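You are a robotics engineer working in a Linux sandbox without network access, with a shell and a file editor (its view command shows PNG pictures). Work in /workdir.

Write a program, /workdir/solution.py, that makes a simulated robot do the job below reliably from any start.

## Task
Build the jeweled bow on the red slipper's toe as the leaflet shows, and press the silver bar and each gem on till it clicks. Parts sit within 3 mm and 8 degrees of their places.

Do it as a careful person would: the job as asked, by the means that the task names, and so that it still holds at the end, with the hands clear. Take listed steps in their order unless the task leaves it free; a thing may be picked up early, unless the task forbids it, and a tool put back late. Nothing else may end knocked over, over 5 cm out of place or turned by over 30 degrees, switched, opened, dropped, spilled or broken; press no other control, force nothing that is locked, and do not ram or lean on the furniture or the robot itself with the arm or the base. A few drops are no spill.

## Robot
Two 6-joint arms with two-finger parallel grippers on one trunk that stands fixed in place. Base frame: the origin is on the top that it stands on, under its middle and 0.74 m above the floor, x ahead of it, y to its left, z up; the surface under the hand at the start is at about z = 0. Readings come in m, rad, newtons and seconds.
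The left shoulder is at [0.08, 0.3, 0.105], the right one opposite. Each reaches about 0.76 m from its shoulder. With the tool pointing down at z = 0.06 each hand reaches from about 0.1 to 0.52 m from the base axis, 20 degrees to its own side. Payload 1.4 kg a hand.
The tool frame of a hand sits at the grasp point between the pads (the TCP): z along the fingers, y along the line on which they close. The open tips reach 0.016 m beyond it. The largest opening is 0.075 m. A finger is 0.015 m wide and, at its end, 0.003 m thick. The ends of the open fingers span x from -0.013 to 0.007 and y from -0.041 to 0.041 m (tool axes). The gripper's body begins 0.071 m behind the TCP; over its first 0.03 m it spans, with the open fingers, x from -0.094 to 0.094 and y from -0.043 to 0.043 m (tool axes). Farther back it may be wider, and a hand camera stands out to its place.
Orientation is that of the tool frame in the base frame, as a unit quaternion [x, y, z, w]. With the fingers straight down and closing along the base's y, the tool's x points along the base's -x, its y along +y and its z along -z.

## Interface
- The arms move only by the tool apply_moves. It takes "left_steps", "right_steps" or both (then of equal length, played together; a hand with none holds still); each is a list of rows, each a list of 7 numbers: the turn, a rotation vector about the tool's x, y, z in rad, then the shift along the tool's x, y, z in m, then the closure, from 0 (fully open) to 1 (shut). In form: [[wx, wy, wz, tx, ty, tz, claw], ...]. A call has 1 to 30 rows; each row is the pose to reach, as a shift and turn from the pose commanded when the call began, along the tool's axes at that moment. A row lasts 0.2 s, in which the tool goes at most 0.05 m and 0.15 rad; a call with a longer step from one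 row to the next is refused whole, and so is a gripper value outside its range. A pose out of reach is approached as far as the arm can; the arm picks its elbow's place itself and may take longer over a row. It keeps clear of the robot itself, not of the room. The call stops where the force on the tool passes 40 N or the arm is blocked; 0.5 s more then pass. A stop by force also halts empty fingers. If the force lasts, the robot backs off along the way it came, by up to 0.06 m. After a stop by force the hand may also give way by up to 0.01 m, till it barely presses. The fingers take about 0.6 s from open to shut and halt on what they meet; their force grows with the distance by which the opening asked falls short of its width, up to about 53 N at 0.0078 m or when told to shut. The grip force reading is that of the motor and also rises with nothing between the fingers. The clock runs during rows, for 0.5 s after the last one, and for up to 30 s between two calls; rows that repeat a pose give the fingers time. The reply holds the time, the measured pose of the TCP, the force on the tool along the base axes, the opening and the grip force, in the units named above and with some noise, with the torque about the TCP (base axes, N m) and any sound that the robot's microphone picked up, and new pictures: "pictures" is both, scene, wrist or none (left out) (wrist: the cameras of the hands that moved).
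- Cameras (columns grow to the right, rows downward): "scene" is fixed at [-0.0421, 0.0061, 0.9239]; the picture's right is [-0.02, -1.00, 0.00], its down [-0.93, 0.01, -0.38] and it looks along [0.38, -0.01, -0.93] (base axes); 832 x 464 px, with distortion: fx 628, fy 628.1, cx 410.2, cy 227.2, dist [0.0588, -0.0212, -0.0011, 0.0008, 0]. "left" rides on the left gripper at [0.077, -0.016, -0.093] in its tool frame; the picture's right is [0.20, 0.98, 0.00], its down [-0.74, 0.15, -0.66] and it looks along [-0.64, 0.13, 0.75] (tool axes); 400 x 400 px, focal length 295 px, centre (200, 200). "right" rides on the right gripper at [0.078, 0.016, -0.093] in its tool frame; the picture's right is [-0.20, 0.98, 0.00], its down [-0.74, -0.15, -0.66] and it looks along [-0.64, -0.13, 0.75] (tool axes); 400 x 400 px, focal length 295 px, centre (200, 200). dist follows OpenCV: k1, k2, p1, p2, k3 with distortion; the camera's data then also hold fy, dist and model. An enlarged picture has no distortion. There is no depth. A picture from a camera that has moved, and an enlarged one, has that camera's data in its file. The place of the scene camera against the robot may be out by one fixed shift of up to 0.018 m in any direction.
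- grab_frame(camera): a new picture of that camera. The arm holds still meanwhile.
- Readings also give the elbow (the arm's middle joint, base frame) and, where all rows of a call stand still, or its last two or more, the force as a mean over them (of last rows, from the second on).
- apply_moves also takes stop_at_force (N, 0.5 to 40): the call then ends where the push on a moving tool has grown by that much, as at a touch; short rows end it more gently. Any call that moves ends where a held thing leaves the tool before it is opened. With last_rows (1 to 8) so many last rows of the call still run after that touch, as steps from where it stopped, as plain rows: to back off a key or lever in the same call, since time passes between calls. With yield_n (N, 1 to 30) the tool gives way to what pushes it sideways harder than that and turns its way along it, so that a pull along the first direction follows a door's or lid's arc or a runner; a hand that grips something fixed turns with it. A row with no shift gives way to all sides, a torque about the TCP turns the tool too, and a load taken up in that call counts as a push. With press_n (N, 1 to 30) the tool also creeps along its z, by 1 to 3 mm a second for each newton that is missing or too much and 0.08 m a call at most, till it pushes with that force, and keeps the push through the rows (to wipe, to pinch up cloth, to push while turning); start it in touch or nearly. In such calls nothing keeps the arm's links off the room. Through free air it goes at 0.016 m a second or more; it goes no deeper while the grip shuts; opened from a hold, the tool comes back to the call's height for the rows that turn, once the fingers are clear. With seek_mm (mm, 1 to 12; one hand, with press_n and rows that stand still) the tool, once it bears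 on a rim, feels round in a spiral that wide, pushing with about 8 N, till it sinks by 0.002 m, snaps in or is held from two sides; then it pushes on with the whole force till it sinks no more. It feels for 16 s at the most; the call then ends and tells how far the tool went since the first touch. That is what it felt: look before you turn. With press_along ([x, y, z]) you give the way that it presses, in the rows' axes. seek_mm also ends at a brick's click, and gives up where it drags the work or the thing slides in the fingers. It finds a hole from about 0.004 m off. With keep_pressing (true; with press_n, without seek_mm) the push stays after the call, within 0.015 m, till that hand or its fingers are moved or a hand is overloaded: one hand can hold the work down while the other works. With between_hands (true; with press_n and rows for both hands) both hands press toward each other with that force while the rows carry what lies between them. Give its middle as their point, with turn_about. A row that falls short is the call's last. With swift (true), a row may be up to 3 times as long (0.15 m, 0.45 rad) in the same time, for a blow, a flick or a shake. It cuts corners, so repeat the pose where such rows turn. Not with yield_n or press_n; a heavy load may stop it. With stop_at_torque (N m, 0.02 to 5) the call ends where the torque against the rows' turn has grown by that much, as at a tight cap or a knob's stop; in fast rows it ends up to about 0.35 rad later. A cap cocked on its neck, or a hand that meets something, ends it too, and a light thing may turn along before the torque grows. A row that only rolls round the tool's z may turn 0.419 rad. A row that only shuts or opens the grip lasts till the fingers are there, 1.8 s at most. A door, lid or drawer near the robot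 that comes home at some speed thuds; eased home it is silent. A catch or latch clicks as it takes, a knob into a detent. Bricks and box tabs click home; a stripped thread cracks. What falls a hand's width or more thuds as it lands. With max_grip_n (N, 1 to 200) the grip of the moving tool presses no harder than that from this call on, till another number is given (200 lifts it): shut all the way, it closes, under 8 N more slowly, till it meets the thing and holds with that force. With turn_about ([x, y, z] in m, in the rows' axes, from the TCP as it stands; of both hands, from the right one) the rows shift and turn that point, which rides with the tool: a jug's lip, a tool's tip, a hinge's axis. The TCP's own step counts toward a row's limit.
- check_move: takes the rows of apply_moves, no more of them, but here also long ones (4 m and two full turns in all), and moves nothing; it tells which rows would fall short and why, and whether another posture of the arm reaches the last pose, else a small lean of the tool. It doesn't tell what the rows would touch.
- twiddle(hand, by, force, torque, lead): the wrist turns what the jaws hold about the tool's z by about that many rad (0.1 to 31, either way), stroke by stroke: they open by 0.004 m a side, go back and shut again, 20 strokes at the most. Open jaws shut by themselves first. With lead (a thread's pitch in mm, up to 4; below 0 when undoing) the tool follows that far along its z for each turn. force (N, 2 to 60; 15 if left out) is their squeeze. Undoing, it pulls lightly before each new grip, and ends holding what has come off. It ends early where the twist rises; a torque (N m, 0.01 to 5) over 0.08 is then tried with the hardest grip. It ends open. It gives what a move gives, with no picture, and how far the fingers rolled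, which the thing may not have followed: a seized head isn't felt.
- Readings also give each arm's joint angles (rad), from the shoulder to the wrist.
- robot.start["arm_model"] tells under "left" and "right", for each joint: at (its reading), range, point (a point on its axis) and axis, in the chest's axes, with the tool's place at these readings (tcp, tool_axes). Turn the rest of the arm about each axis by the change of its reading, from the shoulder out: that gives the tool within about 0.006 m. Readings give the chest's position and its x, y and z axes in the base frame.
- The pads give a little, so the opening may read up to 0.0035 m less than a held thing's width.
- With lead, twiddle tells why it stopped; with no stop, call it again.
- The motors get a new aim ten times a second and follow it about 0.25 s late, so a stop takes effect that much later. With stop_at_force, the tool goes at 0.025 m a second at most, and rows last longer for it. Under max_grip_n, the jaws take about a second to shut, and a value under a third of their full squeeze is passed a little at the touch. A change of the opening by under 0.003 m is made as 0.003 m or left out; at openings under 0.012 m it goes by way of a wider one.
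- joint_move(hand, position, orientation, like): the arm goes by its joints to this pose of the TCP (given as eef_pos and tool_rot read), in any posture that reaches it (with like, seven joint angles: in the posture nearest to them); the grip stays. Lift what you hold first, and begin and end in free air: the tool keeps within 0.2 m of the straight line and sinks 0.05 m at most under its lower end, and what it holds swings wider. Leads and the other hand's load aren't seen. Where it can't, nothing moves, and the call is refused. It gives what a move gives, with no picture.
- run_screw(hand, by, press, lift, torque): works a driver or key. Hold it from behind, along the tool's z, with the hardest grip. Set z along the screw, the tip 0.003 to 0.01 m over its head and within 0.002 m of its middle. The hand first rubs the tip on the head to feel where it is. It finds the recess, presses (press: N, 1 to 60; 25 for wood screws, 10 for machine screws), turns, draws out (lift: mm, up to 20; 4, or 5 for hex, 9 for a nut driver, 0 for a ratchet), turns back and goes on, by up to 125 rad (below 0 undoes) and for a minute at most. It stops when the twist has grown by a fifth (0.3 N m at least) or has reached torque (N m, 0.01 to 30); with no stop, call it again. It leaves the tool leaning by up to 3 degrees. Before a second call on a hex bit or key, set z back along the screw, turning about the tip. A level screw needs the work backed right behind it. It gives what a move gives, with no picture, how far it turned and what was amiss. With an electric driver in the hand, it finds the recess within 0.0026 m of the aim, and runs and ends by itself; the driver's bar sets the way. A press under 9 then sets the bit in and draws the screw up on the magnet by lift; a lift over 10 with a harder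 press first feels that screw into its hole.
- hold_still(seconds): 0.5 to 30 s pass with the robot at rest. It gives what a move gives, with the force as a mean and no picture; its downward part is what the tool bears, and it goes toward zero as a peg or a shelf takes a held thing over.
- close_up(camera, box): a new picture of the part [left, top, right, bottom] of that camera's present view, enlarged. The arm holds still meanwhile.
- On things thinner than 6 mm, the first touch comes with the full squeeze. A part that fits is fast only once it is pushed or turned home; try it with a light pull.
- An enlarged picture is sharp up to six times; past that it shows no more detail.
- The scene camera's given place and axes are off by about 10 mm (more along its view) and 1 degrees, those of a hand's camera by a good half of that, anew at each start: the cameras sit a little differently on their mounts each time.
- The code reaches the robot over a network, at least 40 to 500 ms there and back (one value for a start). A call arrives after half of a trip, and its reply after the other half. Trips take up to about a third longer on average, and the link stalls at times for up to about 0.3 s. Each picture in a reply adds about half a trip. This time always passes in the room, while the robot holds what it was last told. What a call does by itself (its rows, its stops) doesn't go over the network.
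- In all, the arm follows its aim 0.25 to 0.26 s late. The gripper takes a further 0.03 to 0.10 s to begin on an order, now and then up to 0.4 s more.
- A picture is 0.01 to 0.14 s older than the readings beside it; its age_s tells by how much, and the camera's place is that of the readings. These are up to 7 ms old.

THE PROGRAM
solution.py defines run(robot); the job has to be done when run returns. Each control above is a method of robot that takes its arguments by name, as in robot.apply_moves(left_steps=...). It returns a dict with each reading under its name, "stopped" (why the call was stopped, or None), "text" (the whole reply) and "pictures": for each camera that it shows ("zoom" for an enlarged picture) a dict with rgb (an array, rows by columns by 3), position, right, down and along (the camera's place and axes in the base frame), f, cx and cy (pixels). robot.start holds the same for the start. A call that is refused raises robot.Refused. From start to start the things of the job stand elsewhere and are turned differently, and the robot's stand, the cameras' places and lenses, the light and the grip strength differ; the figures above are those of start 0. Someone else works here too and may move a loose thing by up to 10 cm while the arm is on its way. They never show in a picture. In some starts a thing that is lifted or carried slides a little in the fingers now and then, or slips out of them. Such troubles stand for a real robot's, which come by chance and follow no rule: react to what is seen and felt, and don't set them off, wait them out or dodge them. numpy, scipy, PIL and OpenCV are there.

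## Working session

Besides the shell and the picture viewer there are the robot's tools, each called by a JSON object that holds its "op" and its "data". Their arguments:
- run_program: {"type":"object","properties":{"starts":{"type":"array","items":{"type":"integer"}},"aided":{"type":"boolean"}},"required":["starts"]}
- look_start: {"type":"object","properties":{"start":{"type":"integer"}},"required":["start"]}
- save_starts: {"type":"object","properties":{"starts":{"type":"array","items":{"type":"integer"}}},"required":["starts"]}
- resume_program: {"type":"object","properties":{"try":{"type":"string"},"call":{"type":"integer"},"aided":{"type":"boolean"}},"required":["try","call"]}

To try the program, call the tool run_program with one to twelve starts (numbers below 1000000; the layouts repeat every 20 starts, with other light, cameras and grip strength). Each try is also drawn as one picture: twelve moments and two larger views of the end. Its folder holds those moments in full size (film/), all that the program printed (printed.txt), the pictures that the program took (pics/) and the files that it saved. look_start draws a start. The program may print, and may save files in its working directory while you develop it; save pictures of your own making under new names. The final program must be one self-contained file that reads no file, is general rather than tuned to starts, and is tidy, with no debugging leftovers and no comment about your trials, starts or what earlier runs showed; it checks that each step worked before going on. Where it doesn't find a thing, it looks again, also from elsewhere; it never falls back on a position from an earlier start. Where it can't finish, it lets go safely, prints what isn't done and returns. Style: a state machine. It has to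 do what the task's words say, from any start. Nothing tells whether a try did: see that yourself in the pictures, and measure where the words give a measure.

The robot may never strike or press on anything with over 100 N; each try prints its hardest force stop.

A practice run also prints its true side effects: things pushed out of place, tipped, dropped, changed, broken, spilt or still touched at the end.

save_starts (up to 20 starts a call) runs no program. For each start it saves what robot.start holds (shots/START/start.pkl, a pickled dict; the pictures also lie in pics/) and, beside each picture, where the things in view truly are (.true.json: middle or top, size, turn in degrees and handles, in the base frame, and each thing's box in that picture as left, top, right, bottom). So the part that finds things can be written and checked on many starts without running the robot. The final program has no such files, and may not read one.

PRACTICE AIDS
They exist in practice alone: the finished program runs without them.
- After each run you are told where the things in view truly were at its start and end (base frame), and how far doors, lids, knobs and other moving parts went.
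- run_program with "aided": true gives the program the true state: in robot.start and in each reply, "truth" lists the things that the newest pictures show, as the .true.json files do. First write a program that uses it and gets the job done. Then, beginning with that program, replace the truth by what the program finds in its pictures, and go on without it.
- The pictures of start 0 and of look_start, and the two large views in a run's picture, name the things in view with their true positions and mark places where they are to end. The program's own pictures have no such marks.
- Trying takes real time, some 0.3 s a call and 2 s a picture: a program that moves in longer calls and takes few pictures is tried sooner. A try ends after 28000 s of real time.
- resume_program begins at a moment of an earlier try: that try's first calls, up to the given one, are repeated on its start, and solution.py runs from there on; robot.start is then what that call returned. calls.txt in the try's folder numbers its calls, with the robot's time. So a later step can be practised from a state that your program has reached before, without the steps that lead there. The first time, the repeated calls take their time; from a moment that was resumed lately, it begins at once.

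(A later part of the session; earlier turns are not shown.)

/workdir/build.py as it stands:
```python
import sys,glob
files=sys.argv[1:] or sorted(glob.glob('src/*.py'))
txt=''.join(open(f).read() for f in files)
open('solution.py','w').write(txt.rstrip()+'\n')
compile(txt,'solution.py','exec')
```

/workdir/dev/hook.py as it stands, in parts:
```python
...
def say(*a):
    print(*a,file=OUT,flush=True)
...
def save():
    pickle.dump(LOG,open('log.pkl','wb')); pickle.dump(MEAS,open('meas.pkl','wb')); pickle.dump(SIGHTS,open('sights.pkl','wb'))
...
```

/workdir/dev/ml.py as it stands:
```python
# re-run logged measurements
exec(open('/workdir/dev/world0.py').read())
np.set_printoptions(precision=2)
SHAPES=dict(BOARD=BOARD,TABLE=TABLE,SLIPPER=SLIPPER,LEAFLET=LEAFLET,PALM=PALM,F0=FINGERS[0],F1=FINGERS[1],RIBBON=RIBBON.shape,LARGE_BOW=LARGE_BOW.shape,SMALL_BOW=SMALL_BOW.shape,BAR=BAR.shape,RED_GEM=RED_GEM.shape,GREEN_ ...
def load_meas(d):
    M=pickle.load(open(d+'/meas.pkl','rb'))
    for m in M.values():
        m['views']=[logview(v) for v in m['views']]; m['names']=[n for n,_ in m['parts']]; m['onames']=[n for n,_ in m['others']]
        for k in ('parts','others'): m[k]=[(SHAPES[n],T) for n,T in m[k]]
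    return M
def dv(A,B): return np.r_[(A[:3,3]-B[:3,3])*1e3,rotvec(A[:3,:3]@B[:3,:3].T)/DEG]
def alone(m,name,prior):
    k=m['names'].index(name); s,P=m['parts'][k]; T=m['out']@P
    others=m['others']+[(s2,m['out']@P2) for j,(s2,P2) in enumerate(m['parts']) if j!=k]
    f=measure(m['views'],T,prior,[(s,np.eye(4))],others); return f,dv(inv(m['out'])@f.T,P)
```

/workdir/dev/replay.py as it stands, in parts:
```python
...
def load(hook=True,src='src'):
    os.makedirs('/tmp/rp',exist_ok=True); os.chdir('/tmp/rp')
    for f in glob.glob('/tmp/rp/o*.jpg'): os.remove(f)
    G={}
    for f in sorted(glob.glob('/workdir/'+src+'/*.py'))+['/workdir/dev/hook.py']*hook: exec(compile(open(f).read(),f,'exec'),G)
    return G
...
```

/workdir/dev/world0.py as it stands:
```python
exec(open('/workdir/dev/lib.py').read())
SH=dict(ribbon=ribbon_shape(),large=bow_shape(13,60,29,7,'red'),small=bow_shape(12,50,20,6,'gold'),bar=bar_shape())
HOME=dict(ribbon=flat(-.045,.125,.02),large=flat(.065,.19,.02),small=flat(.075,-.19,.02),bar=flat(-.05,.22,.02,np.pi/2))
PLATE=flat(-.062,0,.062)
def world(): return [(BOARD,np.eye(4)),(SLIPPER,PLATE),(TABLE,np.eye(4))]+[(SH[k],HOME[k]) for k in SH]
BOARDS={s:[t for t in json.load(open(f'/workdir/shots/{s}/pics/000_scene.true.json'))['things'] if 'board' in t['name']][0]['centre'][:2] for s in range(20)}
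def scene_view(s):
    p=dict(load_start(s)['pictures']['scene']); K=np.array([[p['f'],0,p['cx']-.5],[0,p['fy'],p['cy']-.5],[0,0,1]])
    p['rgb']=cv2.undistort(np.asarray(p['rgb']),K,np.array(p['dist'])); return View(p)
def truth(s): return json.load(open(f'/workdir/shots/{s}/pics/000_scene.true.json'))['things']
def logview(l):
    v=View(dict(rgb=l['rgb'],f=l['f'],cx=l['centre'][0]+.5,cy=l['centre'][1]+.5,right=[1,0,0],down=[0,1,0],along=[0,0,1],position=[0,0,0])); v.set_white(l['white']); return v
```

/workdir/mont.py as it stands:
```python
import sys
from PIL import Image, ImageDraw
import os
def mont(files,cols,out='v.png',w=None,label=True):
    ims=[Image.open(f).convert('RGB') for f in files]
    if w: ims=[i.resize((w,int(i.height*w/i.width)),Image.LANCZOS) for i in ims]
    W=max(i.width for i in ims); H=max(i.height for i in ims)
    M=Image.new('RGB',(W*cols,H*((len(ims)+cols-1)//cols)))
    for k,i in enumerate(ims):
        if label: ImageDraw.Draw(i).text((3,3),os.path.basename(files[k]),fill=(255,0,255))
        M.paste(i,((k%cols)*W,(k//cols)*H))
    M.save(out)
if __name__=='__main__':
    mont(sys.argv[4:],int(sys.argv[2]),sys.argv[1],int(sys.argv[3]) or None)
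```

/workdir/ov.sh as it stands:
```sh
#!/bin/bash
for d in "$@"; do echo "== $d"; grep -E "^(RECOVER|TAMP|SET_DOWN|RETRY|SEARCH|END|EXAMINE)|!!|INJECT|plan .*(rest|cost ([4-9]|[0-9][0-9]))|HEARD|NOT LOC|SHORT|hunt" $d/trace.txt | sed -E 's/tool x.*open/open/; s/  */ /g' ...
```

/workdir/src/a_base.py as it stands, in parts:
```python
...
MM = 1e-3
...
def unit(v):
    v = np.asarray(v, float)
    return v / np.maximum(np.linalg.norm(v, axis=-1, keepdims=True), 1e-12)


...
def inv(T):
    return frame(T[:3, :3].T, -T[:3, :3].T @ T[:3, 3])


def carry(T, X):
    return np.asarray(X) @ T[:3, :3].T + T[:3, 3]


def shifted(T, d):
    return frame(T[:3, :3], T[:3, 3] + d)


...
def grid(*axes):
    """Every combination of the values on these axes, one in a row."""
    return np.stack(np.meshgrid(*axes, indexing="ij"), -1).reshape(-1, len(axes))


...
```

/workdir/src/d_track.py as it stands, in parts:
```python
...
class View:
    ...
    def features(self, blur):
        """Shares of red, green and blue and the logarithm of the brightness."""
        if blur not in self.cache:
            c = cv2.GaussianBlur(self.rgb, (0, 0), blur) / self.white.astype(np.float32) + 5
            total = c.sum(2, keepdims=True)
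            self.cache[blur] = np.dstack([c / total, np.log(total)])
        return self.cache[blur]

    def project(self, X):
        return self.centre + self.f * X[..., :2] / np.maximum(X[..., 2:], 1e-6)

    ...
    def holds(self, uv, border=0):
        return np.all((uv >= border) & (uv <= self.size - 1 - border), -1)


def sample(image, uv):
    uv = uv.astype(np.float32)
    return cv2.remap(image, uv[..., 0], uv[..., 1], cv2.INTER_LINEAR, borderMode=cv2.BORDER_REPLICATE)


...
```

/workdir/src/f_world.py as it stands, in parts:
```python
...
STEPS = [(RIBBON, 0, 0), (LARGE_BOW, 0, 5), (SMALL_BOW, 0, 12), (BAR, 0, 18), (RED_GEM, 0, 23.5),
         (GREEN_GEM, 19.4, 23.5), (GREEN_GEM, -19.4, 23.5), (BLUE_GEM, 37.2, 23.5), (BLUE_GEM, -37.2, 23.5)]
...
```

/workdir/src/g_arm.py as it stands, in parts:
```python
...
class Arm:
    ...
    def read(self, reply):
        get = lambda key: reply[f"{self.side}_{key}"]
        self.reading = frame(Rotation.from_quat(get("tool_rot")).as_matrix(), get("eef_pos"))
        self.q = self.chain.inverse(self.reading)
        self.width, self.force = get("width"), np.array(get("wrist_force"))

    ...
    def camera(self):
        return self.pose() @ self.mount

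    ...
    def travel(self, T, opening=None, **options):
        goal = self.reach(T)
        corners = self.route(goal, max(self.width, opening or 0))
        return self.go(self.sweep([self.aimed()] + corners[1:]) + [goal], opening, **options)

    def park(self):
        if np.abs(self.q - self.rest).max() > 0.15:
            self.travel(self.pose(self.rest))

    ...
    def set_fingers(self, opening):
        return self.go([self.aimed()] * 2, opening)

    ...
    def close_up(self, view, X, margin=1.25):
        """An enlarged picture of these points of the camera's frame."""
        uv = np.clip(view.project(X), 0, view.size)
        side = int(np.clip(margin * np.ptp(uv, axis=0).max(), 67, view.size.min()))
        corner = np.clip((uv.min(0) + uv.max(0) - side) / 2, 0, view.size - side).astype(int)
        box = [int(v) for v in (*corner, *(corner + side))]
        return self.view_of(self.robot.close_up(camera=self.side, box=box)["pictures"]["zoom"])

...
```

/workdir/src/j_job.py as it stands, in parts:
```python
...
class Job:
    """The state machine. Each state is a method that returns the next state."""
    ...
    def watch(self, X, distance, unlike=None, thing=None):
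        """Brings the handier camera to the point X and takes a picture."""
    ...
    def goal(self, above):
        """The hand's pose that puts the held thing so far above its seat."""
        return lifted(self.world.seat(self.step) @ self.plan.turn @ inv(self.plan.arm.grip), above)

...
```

View /tmp/m.png

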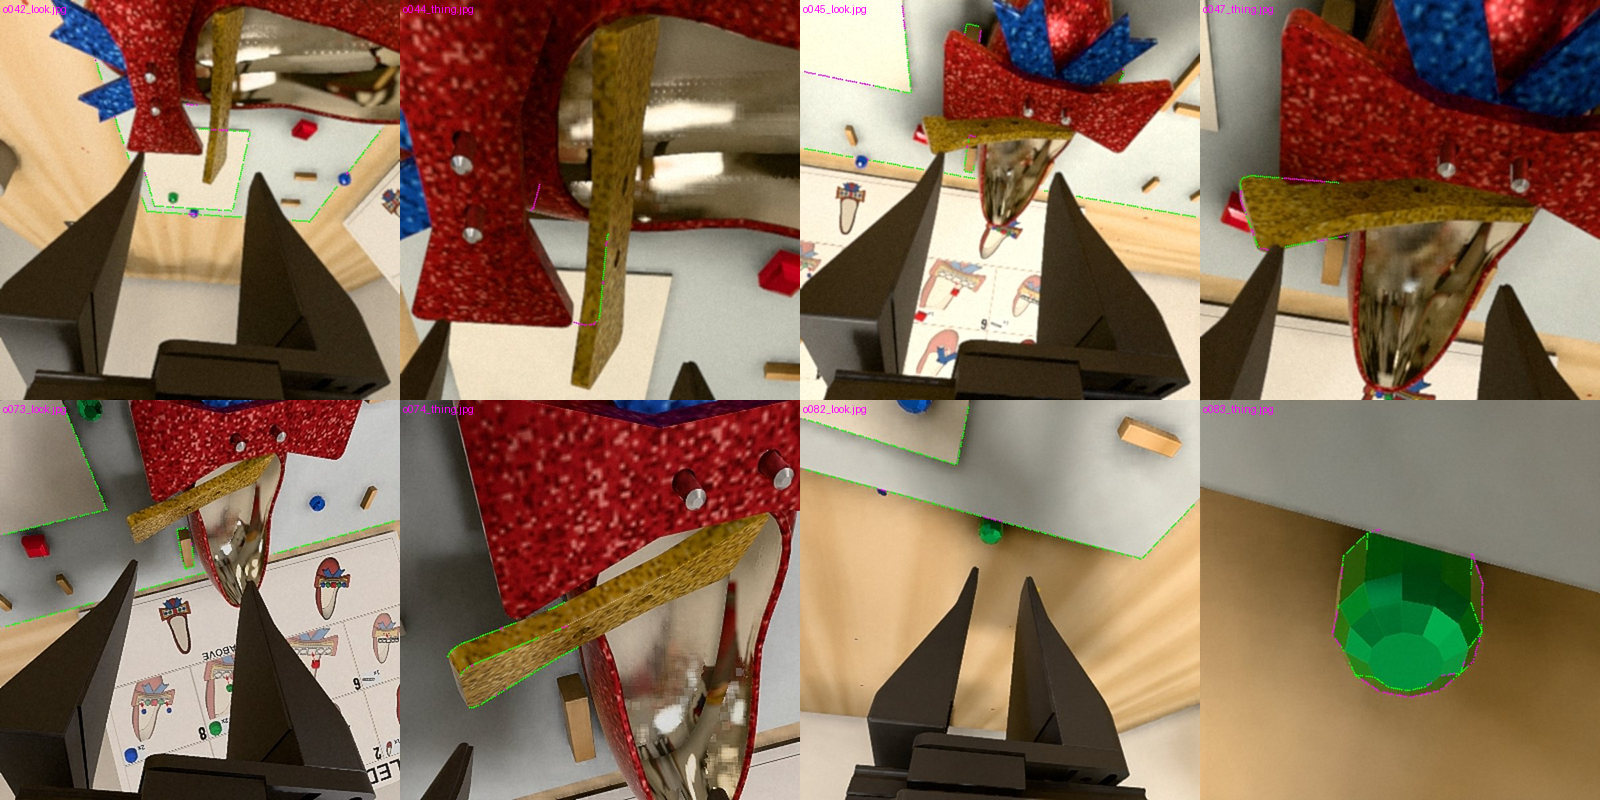

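```bash
cd /workdir && cat dev/tru.py; cat > dev/t18.py <<'E'
import pickle,glob,numpy as np,re
np.set_printoptions(precision=2,suppress=True,linewidth=200)
for d in sorted(glob.glob('runs/02[012]_*')):
    L=pickle.load(open(d+'/log.pkl','rb')); byn={e['n']:e for e in L}; out=[]
    st=None
    for line in open(d+'/trace.txt'):
        m=re.match(r'([A-Z_]+) step',line)
        if m: st=m.group(1)
        m=re.match(r'   settle #(\d+) (\w) to .* off \[(.*?)\]',line)
        if m and st in('PICK','ALIGN'):
            e=byn[int(m.group(1))]; side='left' if m.group(2)=='l' else 'right'
            q=e['reply'][side+'_joint angles']; off=np.array(m.group(3).split(),float)
            out.append((q[3],np.linalg.norm(off[:3]),st))
    out.sort(); print(d,[(round(a,2),round(b,1),s[0]) for a,b,s in out[:3]], round(out[-1][0],2))
S=pickle.load(open(d+'/start.pkl','rb')); print(S['arm_model']['left']['range'])
print([t for t in S['truth'] if 'slipper' in t['name']])
E
python3 dev/t18.py | cut -c1-200
```

```text
# tru.py run a b : truth of things near the stack when it changes
import sys,pickle,numpy as np
d,a,b=sys.argv[1],int(sys.argv[2]),int(sys.argv[3]); pat=sys.argv[4] if len(sys.argv)>4 else 'gem|bar|slipper'
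import re
L=pickle.load(open(d+'/log.pkl','rb')); B=[t for e in L for t in e['reply'].get('truth') or [] if 'board' in t['name']][0]['centre']; last={}
for e in L[a-1:b]:
    out=[]
    for t in e['reply'].get('truth') or []:
        c=np.round((np.array(t['centre'])-[B[0],B[1],0])*1e3).astype(int)
        if re.search(pat,t['name']) and (c[2]>40 or len(sys.argv)>5):
            out.append('%s%d(%d %d %d y%.0f t%d)'%(t['name'][:3],t['size'][0]*1e3,*c,t['yaw'],t['tilt']))
    new=[o for o in out if o not in last]
    if out: last=set(out)
    if new: print(e['n'],' '.join(new),e['reply'].get('heard') or '')
runs/020_start1 [(0.76, np.float64(0.8), 'P'), (0.84, np.float64(0.8), 'P'), (0.85, np.float64(1.6), 'P')] 2.36
runs/020_start11 [(1.46, np.float64(1.7), 'P'), (1.47, np.float64(0.8), 'P'), (1.64, np.float64(2.1), 'P')] 2.47
runs/020_start13 [(0.9, np.float64(1.1), 'P'), (1.1, np.float64(2.5), 'P'), (1.11, np.float64(1.8), 'P')] 2.42
runs/020_start15 [(1.47, np.float64(2.1), 'P'), (1.47, np.float64(1.2), 'P'), (1.72, np.float64(1.5), 'P')] 2.66
runs/020_start5 [(1.22, np.float64(1.9), 'P'), (1.34, np.float64(0.7), 'P'), (1.69, np.float64(1.2), 'P')] 2.52
runs/020_start8 [(1.28, np.float64(0.5), 'P'), (1.28, np.float64(2.2), 'P'), (1.74, np.float64(0.7), 'P')] 2.44
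runs/021_start102 [(1.04, np.float64(1.5), 'P'), (1.11, np.float64(1.1), 'P'), (1.29, np.float64(1.4), 'P')] 2.04
runs/021_start103 [(1.42, np.float64(3.3), 'P'), (1.44, np.float64(1.7), 'P'), (1.68, np.float64(0.9), 'P')] 2.54
runs/021_start104 [(1.25, np.float64(1.1), 'P'), (1.25, np.float64(1.4), 'P'), (1.27, np.float64(2.3), 'P')] 2.56
runs/021_start106 [(0.94, np.float64(3.2), 'P'), (0.96, np.float64(1.5), 'P'), (0.99, np.float64(1.8), 'A')] 2.39
runs/021_start107 [(0.89, np.float64(1.7), 'P'), (0.94, np.float64(1.5), 'P'), (0.95, np.float64(2.1), 'P')] 2.3
runs/021_start109 [(1.06, np.float64(1.0), 'P'), (1.45, np.float64(1.1), 'P'), (1.51, np.float64(1.2), 'P')] 2.14
runs/021_start110 [(0.84, np.float64(1.9), 'P'), (0.84, np.float64(2.7), 'P'), (0.84, np.float64(1.0), 'P')] 2.05
runs/021_start114 [(1.0, np.float64(1.4), 'P'), (1.0, np.float64(1.5), 'P'), (1.08, np.float64(0.6), 'P')] 2.14
runs/021_start116 [(1.29, np.float64(1.1), 'P'), (1.54, np.float64(1.3), 'P'), (1.84, np.float64(0.6), 'P')] 2.28
runs/021_start117 [(1.02, np.float64(1.3), 'P'), (1.02, np.float64(1.5), 'P'), (1.07, np.float64(1.5), 'P')] 2.23
runs/021_start118 [(1.06, np.float64(1.8), 'P'), (1.15, np.float64(1.2), 'P'), (1.2, np.float64(1.0), 'P')] 2.2
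runs/021_start119 [(0.86, np.float64(3.1), 'P'), (0.87, np.float64(1.8), 'P'), (1.02, np.float64(1.4), 'P')] 2.06
runs/022_start200 [(0.94, np.float64(1.1), 'P'), (0.99, np.float64(1.3), 'P'), (1.12, np.float64(0.8), 'A')] 2.48
runs/022_start203 [(1.93, np.float64(0.7), 'P'), (1.96, np.float64(0.8), 'P'), (2.0, np.float64(0.8), 'P')] 2.19
runs/022_start209 [(1.02, np.float64(1.1), 'P'), (1.07, np.float64(1.3), 'P'), (1.42, np.float64(1.8), 'P')] 2.35
runs/022_start210 [(0.8, np.float64(2.1), 'P'), (0.81, np.float64(2.9), 'P'), (0.82, np.float64(2.6), 'P')] 2.05
runs/022_start214 [(1.04, np.float64(1.2), 'P'), (1.09, np.float64(1.6), 'P'), (1.47, np.float64(1.4), 'P')] 2.09
runs/022_start216 [(1.97, np.float64(0.7), 'P'), (1.97, np.float64(0.9), 'P'), (1.97, np.float64(1.5), 'P')] 2.31
runs/022_start218 [(1.02, np.float64(1.7), 'P'), (1.05, np.float64(1.6), 'P'), (1.07, np.float64(0.6), 'P')] 2.2
runs/022_start219 [(0.48, np.float64(8.3), 'P'), (0.5, np.float64(1.9), 'P'), (0.5, np.float64(6.4), 'P')] 2.02
[[-2.58309, 3.01942], [-1.53589, 2.05949], [0.0, 0.0], [0.03491, 3.05433], [-1.53589, 1.53589], [0.03491, 3.10669], [-2.05949, 2.05949]]
[{'name': 'flat glitter slipper', 'centre': [0.36, 0.21, 0.048], 'size': [0.082, 0.227, 0.072], 'yaw': -90.0, 'tilt': 0, 'foot_top_z': [0.012, 0.084]}]
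```

```bash
cd /workdir && cat > dev/exp7.py <<'E'

def _exp(self):
    w=self.world; arm=[a for a in self.arms if a.ready][0]
    # pictures of the opening
    for X,last in (((0,0,.03),None),((.06,0,.03),None)):
        a,v=self.watch(np.array(X),.2)
    gems=[t for t in w.things if t.kind.gem and t.T is not None]
    spots=[(-.01,0.0),(.02,.012),(.05,-.005),(.08,0.0)]
    for g,spot in zip(gems,spots):
        try:
            self.step=[i for i,s in enumerate(STEPS) if s[0] is g.kind][0]; self.thing=g
            st=self.locate
            while st!=self.bring and st!=self.choose: st=st()
            if st==self.choose: continue
            arm=self.plan.arm; T=self.goal(.01); T=shifted(T,[spot[0]+.062,spot[1]-STEPS[self.step][1]*MM,0])
            arm.travel(T); arm.set_fingers(.04); arm.held=None
            X=np.array([spot[0],spot[1],.025]); last=None
            for k in range(2):
                arm,view=self.watch(X,.17,last); last=unit(X-arm.camera()[:3,3])
                near=arm.close_up(view,carry(inv(arm.camera()),X+grid([-.04,.04],[-.03,.03],[0])),1.0)
                COUNT[0]+=1; Image.fromarray(near.rgb.astype(np.uint8)).save('o%03d_shoe.jpg'%COUNT[0])
        except Trouble as e: say('exp',e)
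    for a in self.arms: a.park()
    return None
Job.choose=_exp
E
python3 build.py src/*.py dev/hook.py dev/exp7.py && echo ok
```

```text
ok
```

{"op": "run_program", "data": {"starts": [9,16], "aided": true}}

```text
start 9: the program ran to its end; ended at 156 s after 61 calls; force stops 0; side effects: none; picture: runs/023_start9/film.png
truly, at the start (base frame, m): ribbon tail piece middle [0.295, 0.385, 0.023], turned -90.0 degrees; large bow middle [0.425, 0.45, 0.024], turned -90.0 degrees; small bow middle [0.435, 0.07, 0.023], turned -90.0 degrees; setting bar middle [0.31, 0.48, 0.024], turned 0.0 degrees; square gem middle [0.341, 0.157, 0.021], turned -26.0 degrees; round gem middle [0.292, -0.012, 0.018], turned 65.0 degrees; round gem middle [0.285, 0.173, 0.018], turned 119.0 degrees; round gem middle [0.369, 0.347, 0.018], turned 110.0 degrees; flat glitter slipper middle [0.36, 0.26, 0.048], turned -90.0 degrees; bow work board middle [0.36, 0.26, 0.014], turned -90.0 degrees; bow leaflet middle [0.619, 0.347, 0.133], turned -90.0 degrees
truly, at the end (base frame, m): ribbon tail piece middle [0.295, 0.385, 0.023], turned -90.0 degrees; large bow middle [0.425, 0.45, 0.024], turned -90.0 degrees; small bow middle [0.435, 0.07, 0.023], turned -90.0 degrees; setting bar middle [0.31, 0.48, 0.024], turned 0.0 degrees; square gem middle [0.353, 0.259, 0.023], turned 89.0 degrees; round gem middle [0.378, 0.269, 0.023], turned -76.0 degrees; round gem middle [0.259, 0.111, 0.021], turned -95.0 degrees; round gem middle [0.407, 0.258, 0.023], turned -74.0 degrees; flat glitter slipper middle [0.36, 0.26, 0.048], turned -90.0 degrees; bow work board middle [0.36, 0.26, 0.014], turned -90.0 degrees; bow leaflet middle [0.619, 0.347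, 0.133], turned -90.0 degrees
Not done: the blue gem is not fitted
Not done: the blue gem is not fitted

start 16: the program ran to its end; ended at 207 s after 78 calls; force stops 0; side effects: none; picture: runs/023_start16/film.png
truly, at the start (base frame, m): ribbon tail piece middle [0.195, 0.385, 0.023], turned -90.0 degrees; large bow middle [0.325, 0.45, 0.024], turned -90.0 degrees; small bow middle [0.335, 0.07, 0.023], turned -90.0 degrees; setting bar middle [0.21, 0.48, 0.024], turned 0.0 degrees; square gem middle [0.234, 0.128, 0.021], turned 143.0 degrees; round gem middle [0.148, 0.005, 0.018], turned 55.0 degrees; round gem middle [0.165, 0.058, 0.021], turned 165.0 degrees; round gem middle [0.322, -0.003, 0.018], turned -25.0 degrees; round gem middle [0.249, 0.349, 0.018], turned -149.0 degrees; flat glitter slipper middle [0.26, 0.26, 0.048], turned -90.0 degrees; bow work board middle [0.26, 0.26, 0.014], turned -90.0 degrees
truly, at the end (base frame, m): ribbon tail piece middle [0.195, 0.385, 0.023], turned -90.0 degrees; large bow middle [0.325, 0.45, 0.024], turned -90.0 degrees; small bow middle [0.335, 0.07, 0.023], turned -90.0 degrees; setting bar middle [0.21, 0.48, 0.024], turned 0.0 degrees; round gem middle [0.312, 0.252, 0.023], turned 43.0 degrees; round gem middle [0.28, 0.276, 0.023], turned 45.0 degrees; round gem middle [0.322, -0.003, 0.018], turned -25.0 degrees; round gem middle [0.339, 0.261, 0.023], turned -105.0 degrees; flat glitter slipper middle [0.26, 0.26, 0.048], turned -90.0 degrees; bow work board middle [0.26, 0.26, 0.014], turned -90.0 degrees
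Not done: the blue gem is not fitted
Not done: the blue gem is not fitted
```

```bash
cd /workdir && python3 mont.py /tmp/m.png 5 320 runs/023_start9/*shoe.jpg runs/023_start16/*shoe.jpg; ls runs/023_start9/*look.jpg | head -5
```

```text
runs/023_start9/o001_look.jpg
runs/023_start9/o002_look.jpg
runs/023_start9/o003_look.jpg
runs/023_start9/o005_look.jpg
runs/023_start9/o006_look.jpg
```

View /tmp/m.png

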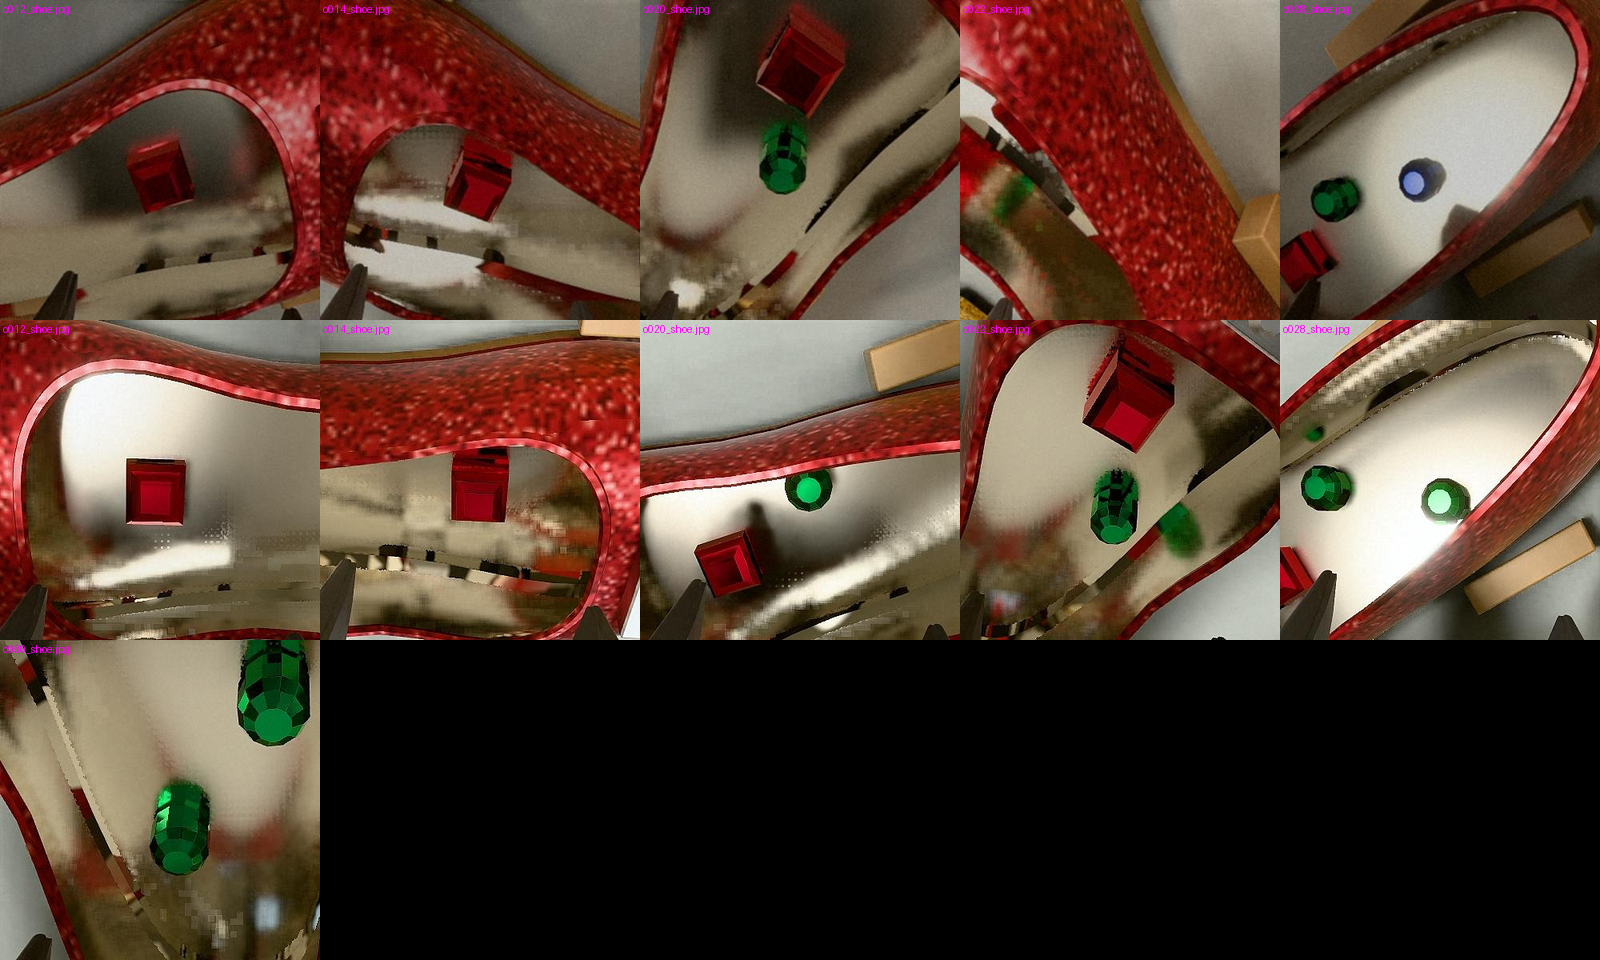

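```bash
cd /workdir && cat dev/replay.py | head -60; cat dev/ortho.py; python3 mont.py /tmp/m.png 4 400 runs/023_start9/o00{5,6}_look.jpg runs/023_start9/o0{11,13}_look.jpg runs/023_start16/o00{5,6}_look.jpg runs/023_start16/o0{11,13}_look.jpg
```

```text
# replay a logged run offline with the present sources:  from replay import *; J=replay(dir, upto)
import pickle,glob,json,os,sys,re
import numpy as np
from PIL import Image
class Stop(BaseException): pass
class Fake:
    class Refused(Exception): pass
    def __init__(s,d,upto):
        s.log=pickle.load(open(d+'/log.pkl','rb')); s.n=0; s.upto=upto
        st=d+'/start.pkl' if os.path.exists(d+'/start.pkl') else '/workdir/shots/%s/start.pkl'%d.split('start')[-1]
        s.start=pickle.load(open(st,'rb'))
        s.pics=[f for f in sorted(glob.glob(d+'/pics/*.png')) if not os.path.basename(f).startswith('000')]
    def __getattr__(s,name):
        def g(**k):
            if s.n>=min(s.upto,len(s.log)): raise Stop()
            e=s.log[s.n]; s.n+=1
            if e['call']!=name: print('DIVERGED at',s.n,e['call'],name); raise Stop()
            r=dict(e['reply']); a=e['args']
            if 'pictures' in e: r['pictures']={c:dict(p,rgb=np.array(Image.open(__import__('io').BytesIO(p['rgb'])))) for c,p in e['pictures'].items()}
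            elif name in('close_up','grab_frame') or a.get('pictures'):
                f=s.pics.pop(0); p=json.load(open(f[:-3]+'json')); p['rgb']=np.array(Image.open(f).convert('RGB'))
                r['pictures']={os.path.basename(f)[4:-4]:p}
            return r
        return g
def load(hook=True,src='src'):
    os.makedirs('/tmp/rp',exist_ok=True); os.chdir('/tmp/rp')
    for f in glob.glob('/tmp/rp/o*.jpg'): os.remove(f)
    G={}
    for f in sorted(glob.glob('/workdir/'+src+'/*.py'))+['/workdir/dev/hook.py']*hook: exec(compile(open(f).read(),f,'exec'),G)
    return G
def replay(d,upto,G,stop_on_trouble=False,states=None):
    d=os.path.join('/workdir',d); r=Fake(d,upto); J=G['Job'](G['Spy'](r) if 'Spy' in G else r)
    if 'JOB' in G: G['JOB'][0]=J
    if stop_on_trouble:
        def rec(): raise Stop()
        J.recover=rec
    try: J.run()
    except Stop: pass
    return J
exec(open('/workdir/dev/ml.py').read())
def ortho(view,T,x0,x1,y0,y1,z,px=.25):
    xs,ys=np.arange(x1,x0,-px),np.arange(y1,y0,-px)
    uv=view.project(carry(T,grid(xs*MM,ys*MM,[z*MM]))).reshape(len(xs),len(ys),2)
    im=np.ascontiguousarray(np.clip(sample(view.rgb,uv)*view.holds(uv)[...,None]*1.3,0,255).astype(np.uint8))
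    for x in range(int(np.ceil(x0/10))*10,x1,10):
        r=min(int((x1-x)/px),im.shape[0]-1); im[r,::6]=(0,255,255); cv2.putText(im,str(x),(0,r),0,.4,(255,255,0))
    for y in range(int(np.ceil(y0/10))*10,y1,10):
        c=int((y1-y)/px); im[::6,min(c,im.shape[1]-1)]=(0,255,255); cv2.putText(im,str(y),(c,12),0,.35,(255,255,0))
    return im
if __name__=='__main__':
    ims=[]
    Ms=[load_meas('runs/015_start9'),load_meas('runs/013_start9')]
    for box,after in (((-100,-10,80,170),(13,12)),((30,100,135,245),(24,21)),((40,110,-240,-140),(36,30)),((-105,5,190,250),(38,39))):
        c=[]
        for M,a in zip(Ms,after):
            for n,m in M.items():
                if m['tag']=='look' and n>=a:
                    v=m['views'][0]; T=m['out']; X=carry(T,grid(np.array(box[:2])*MM,np.array(box[2:])*MM,[.02]))
                    sc=[(s,T@P) for s,P in m['parts']]+m['others']
                    G=carry(T,grid(np.linspace(*box[:2],6)*MM,np.linspace(*box[2:],6)*MM,[.021]))
                    vis=(cast(sc,unit(G))[0]>np.linalg.norm(G,axis=1))&v.holds(v.project(G))&(G[:,2]>0)
                    c.append((-vis.mean()*4+np.linalg.norm(X.mean(0))*10,n,v,T))
        c.sort(key=lambda x:x[0]); print([(round(x[0],1),x[1]) for x in c[:3]])
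        ims+=[ortho(v,T,*box,20) for _,_,v,T in c[:2]]
    sheet(ims,4)
```

View /tmp/m.png

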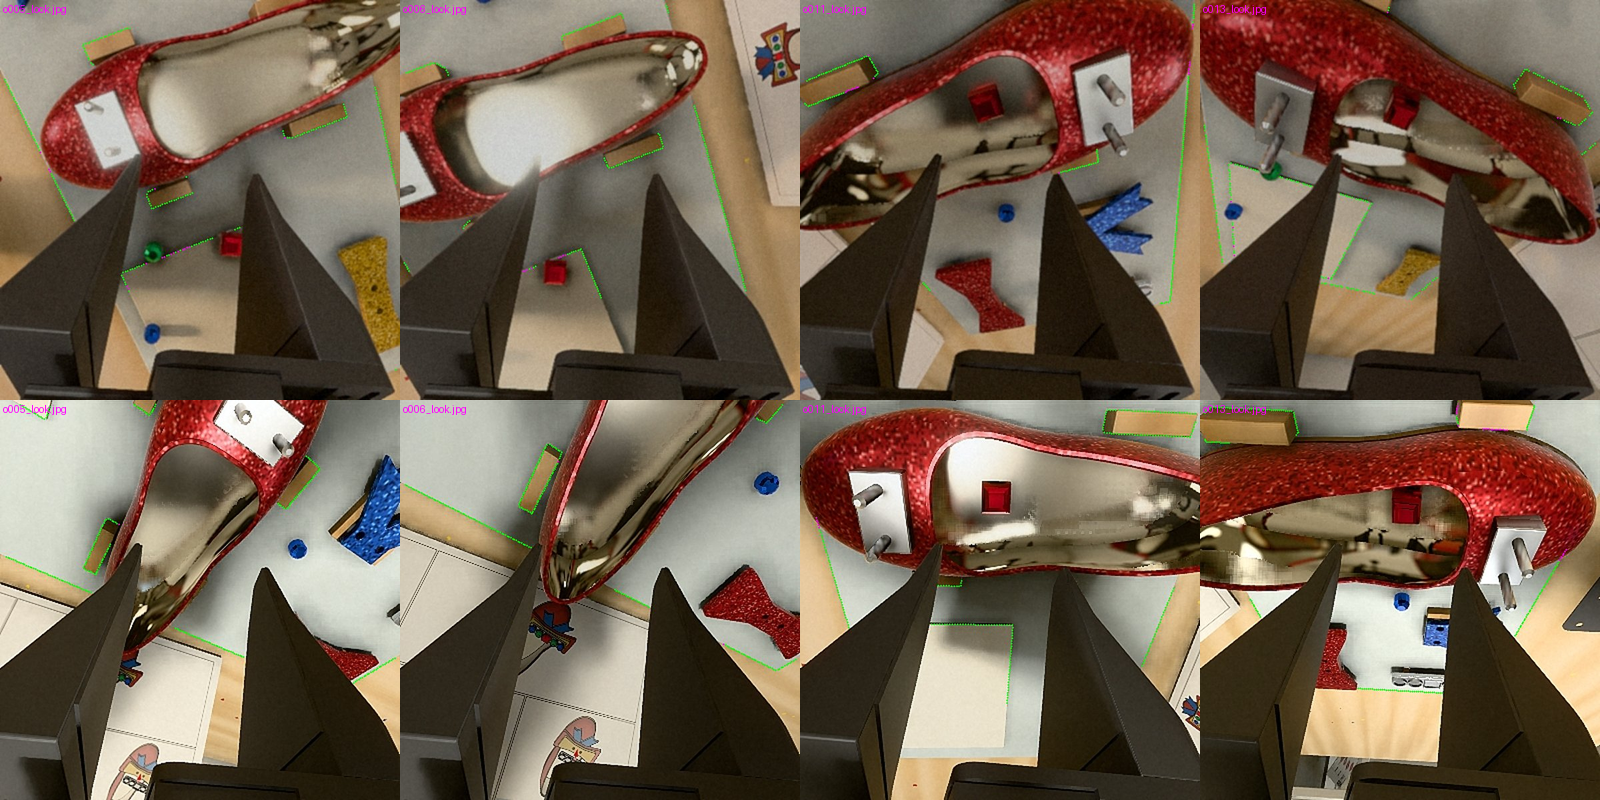

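```bash
cd /workdir && cat dev/ml.py | head -30; cat > dev/t19.py <<'E'
exec(open('/workdir/dev/ml.py').read())
V=[]
for d in ('runs/023_start9','runs/023_start16'):
    M=load_meas(d)
    for n,m in M.items():
        if m['tag']=='look' and n>4:
            v=m['views'][0]; T=m['out']@m['plate']
            f=v.features(0.6); V.append((v,T,np.float32(np.clip((f[...,0]-np.maximum(f[...,1],f[...,2]))/.3,0,1)),m['others']))
print(len(V))
for x in (26,30,35,45,60,80,100,120,140,155,165,171):
    G=grid([x],np.arange(3,42,.5),np.arange(-24,22,1.))*MM; S=np.zeros(len(G)); N=np.zeros(len(G))
    for v,T,red,oth in V:
        for s in (1,-1):
            A=G*[1,s,1]; inward=unit([0 if 40<x<150 else (.7 if x<40 else -.7),-s,0])
            a,b=carry(T,A-inward*.001),carry(T,A+inward*.0015)
            ua,ub=v.project(a),v.project(b); ok=v.holds(ua,3)&(a[:,2]>.02)
            S+=ok*(sample(red,ua[None])[0]-sample(red,ub[None])[0]); N+=ok
    k=np.argmax(S); print(x,G[k]*1e3,round(S[k],1),N[k])
G=grid(np.arange(14,30,.5),[0],np.arange(-24,22,1.))*MM
for G,dx in ((G,1),(grid(np.arange(165,180,.5),[0],np.arange(-24,22,1.))*MM,-1)):
    S=np.zeros(len(G))
    for v,T,red,oth in V:
        a,b=carry(T,G-[dx*.001,0,0]),carry(T,G+[dx*.0015,0,0]); ua,ub=v.project(a),v.project(b); ok=v.holds(ua,3)&(a[:,2]>.02)
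        S+=ok*(sample(red,ua[None])[0]-sample(red,ub[None])[0])
    print(G[S.argmax()]*1e3,S.max())
E
python3 dev/t19.py
```

```text
# re-run logged measurements
exec(open('/workdir/dev/world0.py').read())
np.set_printoptions(precision=2)
SHAPES=dict(BOARD=BOARD,TABLE=TABLE,SLIPPER=SLIPPER,LEAFLET=LEAFLET,PALM=PALM,F0=FINGERS[0],F1=FINGERS[1],RIBBON=RIBBON.shape,LARGE_BOW=LARGE_BOW.shape,SMALL_BOW=SMALL_BOW.shape,BAR=BAR.shape,RED_GEM=RED_GEM.shape,GREEN_GEM=GREEN_GEM.shape,BLUE_GEM=BLUE_GEM.shape)
def load_meas(d):
    M=pickle.load(open(d+'/meas.pkl','rb'))
    for m in M.values():
        m['views']=[logview(v) for v in m['views']]; m['names']=[n for n,_ in m['parts']]; m['onames']=[n for n,_ in m['others']]
        for k in ('parts','others'): m[k]=[(SHAPES[n],T) for n,T in m[k]]
    return M
def dv(A,B): return np.r_[(A[:3,3]-B[:3,3])*1e3,rotvec(A[:3,:3]@B[:3,:3].T)/DEG]
def alone(m,name,prior):
    k=m['names'].index(name); s,P=m['parts'][k]; T=m['out']@P
    others=m['others']+[(s2,m['out']@P2) for j,(s2,P2) in enumerate(m['parts']) if j!=k]
    f=measure(m['views'],T,prior,[(s,np.eye(4))],others); return f,dv(inv(m['out'])@f.T,P)
29
26 [ 26.  22. -10.] 16.1 38.0
30 [ 30.   26.5 -10. ] 15.9 38.0
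35 [ 35.   29.5 -10. ] 18.8 42.0
45 [ 45.  31. -10.] 20.0 44.0
60 [60.  28.5 -9. ] 21.7 45.0
80 [80.  25.5 -8. ] 26.0 46.0
100 [100.   23.5  -1. ] 21.2 44.0
120 [120.  21.   5.] 20.8 41.0
140 [140.   16.5  10. ] 16.0 36.0
155 [155.   11.5  11. ] 11.8 33.0
165 [165.    4.5  12. ] 9.4 30.0
171 [171.   4.   0.] 2.4 30.0
[21.5  0.  -8. ] 7.65528404712677
[166.   0.  12.] 4.640458405017853
```

```bash
cd /workdir && cp -r src keep/src_022
grep -h -A3 "^THINK step 0" runs/02[01]*/trace.txt | grep plan | sed -E 's/tool x.*open/open/' | awk '{print $2,$4,$6,$7}' | sort | uniq -c; grep -n "margin\|SLIPPER\|\.floor(\|lifted(" src/*.py | cut -c1-150 | grep -v j_job
```

```text
     18 left 1.4 44 seat
src/b_kin.py:77:    def margin(self, T):
src/c_shapes.py:190:SLIPPER = slipper_shape()
src/f_world.py:66:        return [(SLIPPER, self.plate)] + [(t.shape, t.T) for t in self.things if t.seated and t not in without]
src/f_world.py:100:        heights = self.floor(X, self.scene([thing]))
src/g_arm.py:351:    def close_up(self, view, X, margin=1.25):
src/g_arm.py:354:        side = int(np.clip(margin * np.ptp(uv, axis=0).max(), 67, view.size.min()))
src/h_see.py:28:    explained = cover(view, [(SLIPPER, T @ world.plate)] * (paint == "red"), grow)
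src/h_see.py:174:        rows, pulls = [0.2 * UP], [0.2 * (world.floor(foot, scene)[0] - X[:, 2].min())]
src/h_see.py:187:    floor = world.floor(X[X[:, 2] < X[:, 2].min() + 0.0012], world.scene([gem]))
src/h_see.py:305:    parts = [(t.shape, inv(world.plate) @ t.T) for t in top] or [(SLIPPER, np.eye(4))]
src/h_see.py:306:    others = [(shape, T) for shape, T in arm.around(top) if top or shape is not SLIPPER]
src/i_plan.py:62:def lifted(poses, height):
src/i_plan.py:70:    room = np.minimum(arm.room(arm.joints(poses)), arm.room(arm.joints(lifted(poses, rise))))
src/i_plan.py:76:    path = [arm.joints(lifted(T, h)) for h in (0, rise / 2, rise)]
src/i_plan.py:94:    low, high = (hand_gaps(arm, lifted(poses, h), openings, [thing]) for h in (0, 0.004))
src/i_plan.py:108:        gaps = hand_gaps(arm, lifted(poses[[k, k]], [0, 0.002]), [grasp.width, grasp.width + 0.006], [thing])
src/i_plan.py:128:    spots[:, 2] = world.floor(spots)
src/i_plan.py:130:    level = np.ptp(np.c_[world.floor(rim.reshape(-1, 3)).reshape(rim.shape[:2]), spots[:, 2]], axis=1) < 0.001
src/i_plan.py:238:    cost += np.maximum(0.004 - hand_gaps(arm, lifted(poses, 0.002), np.zeros(len(poses)), [thing]), 0) / 0.0005
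src/i_plan.py:240:        if np.isfinite(cost[k]) and reachable(arm, lifted(poses[k], 0.002), 0, 0.02, [thing]):
```

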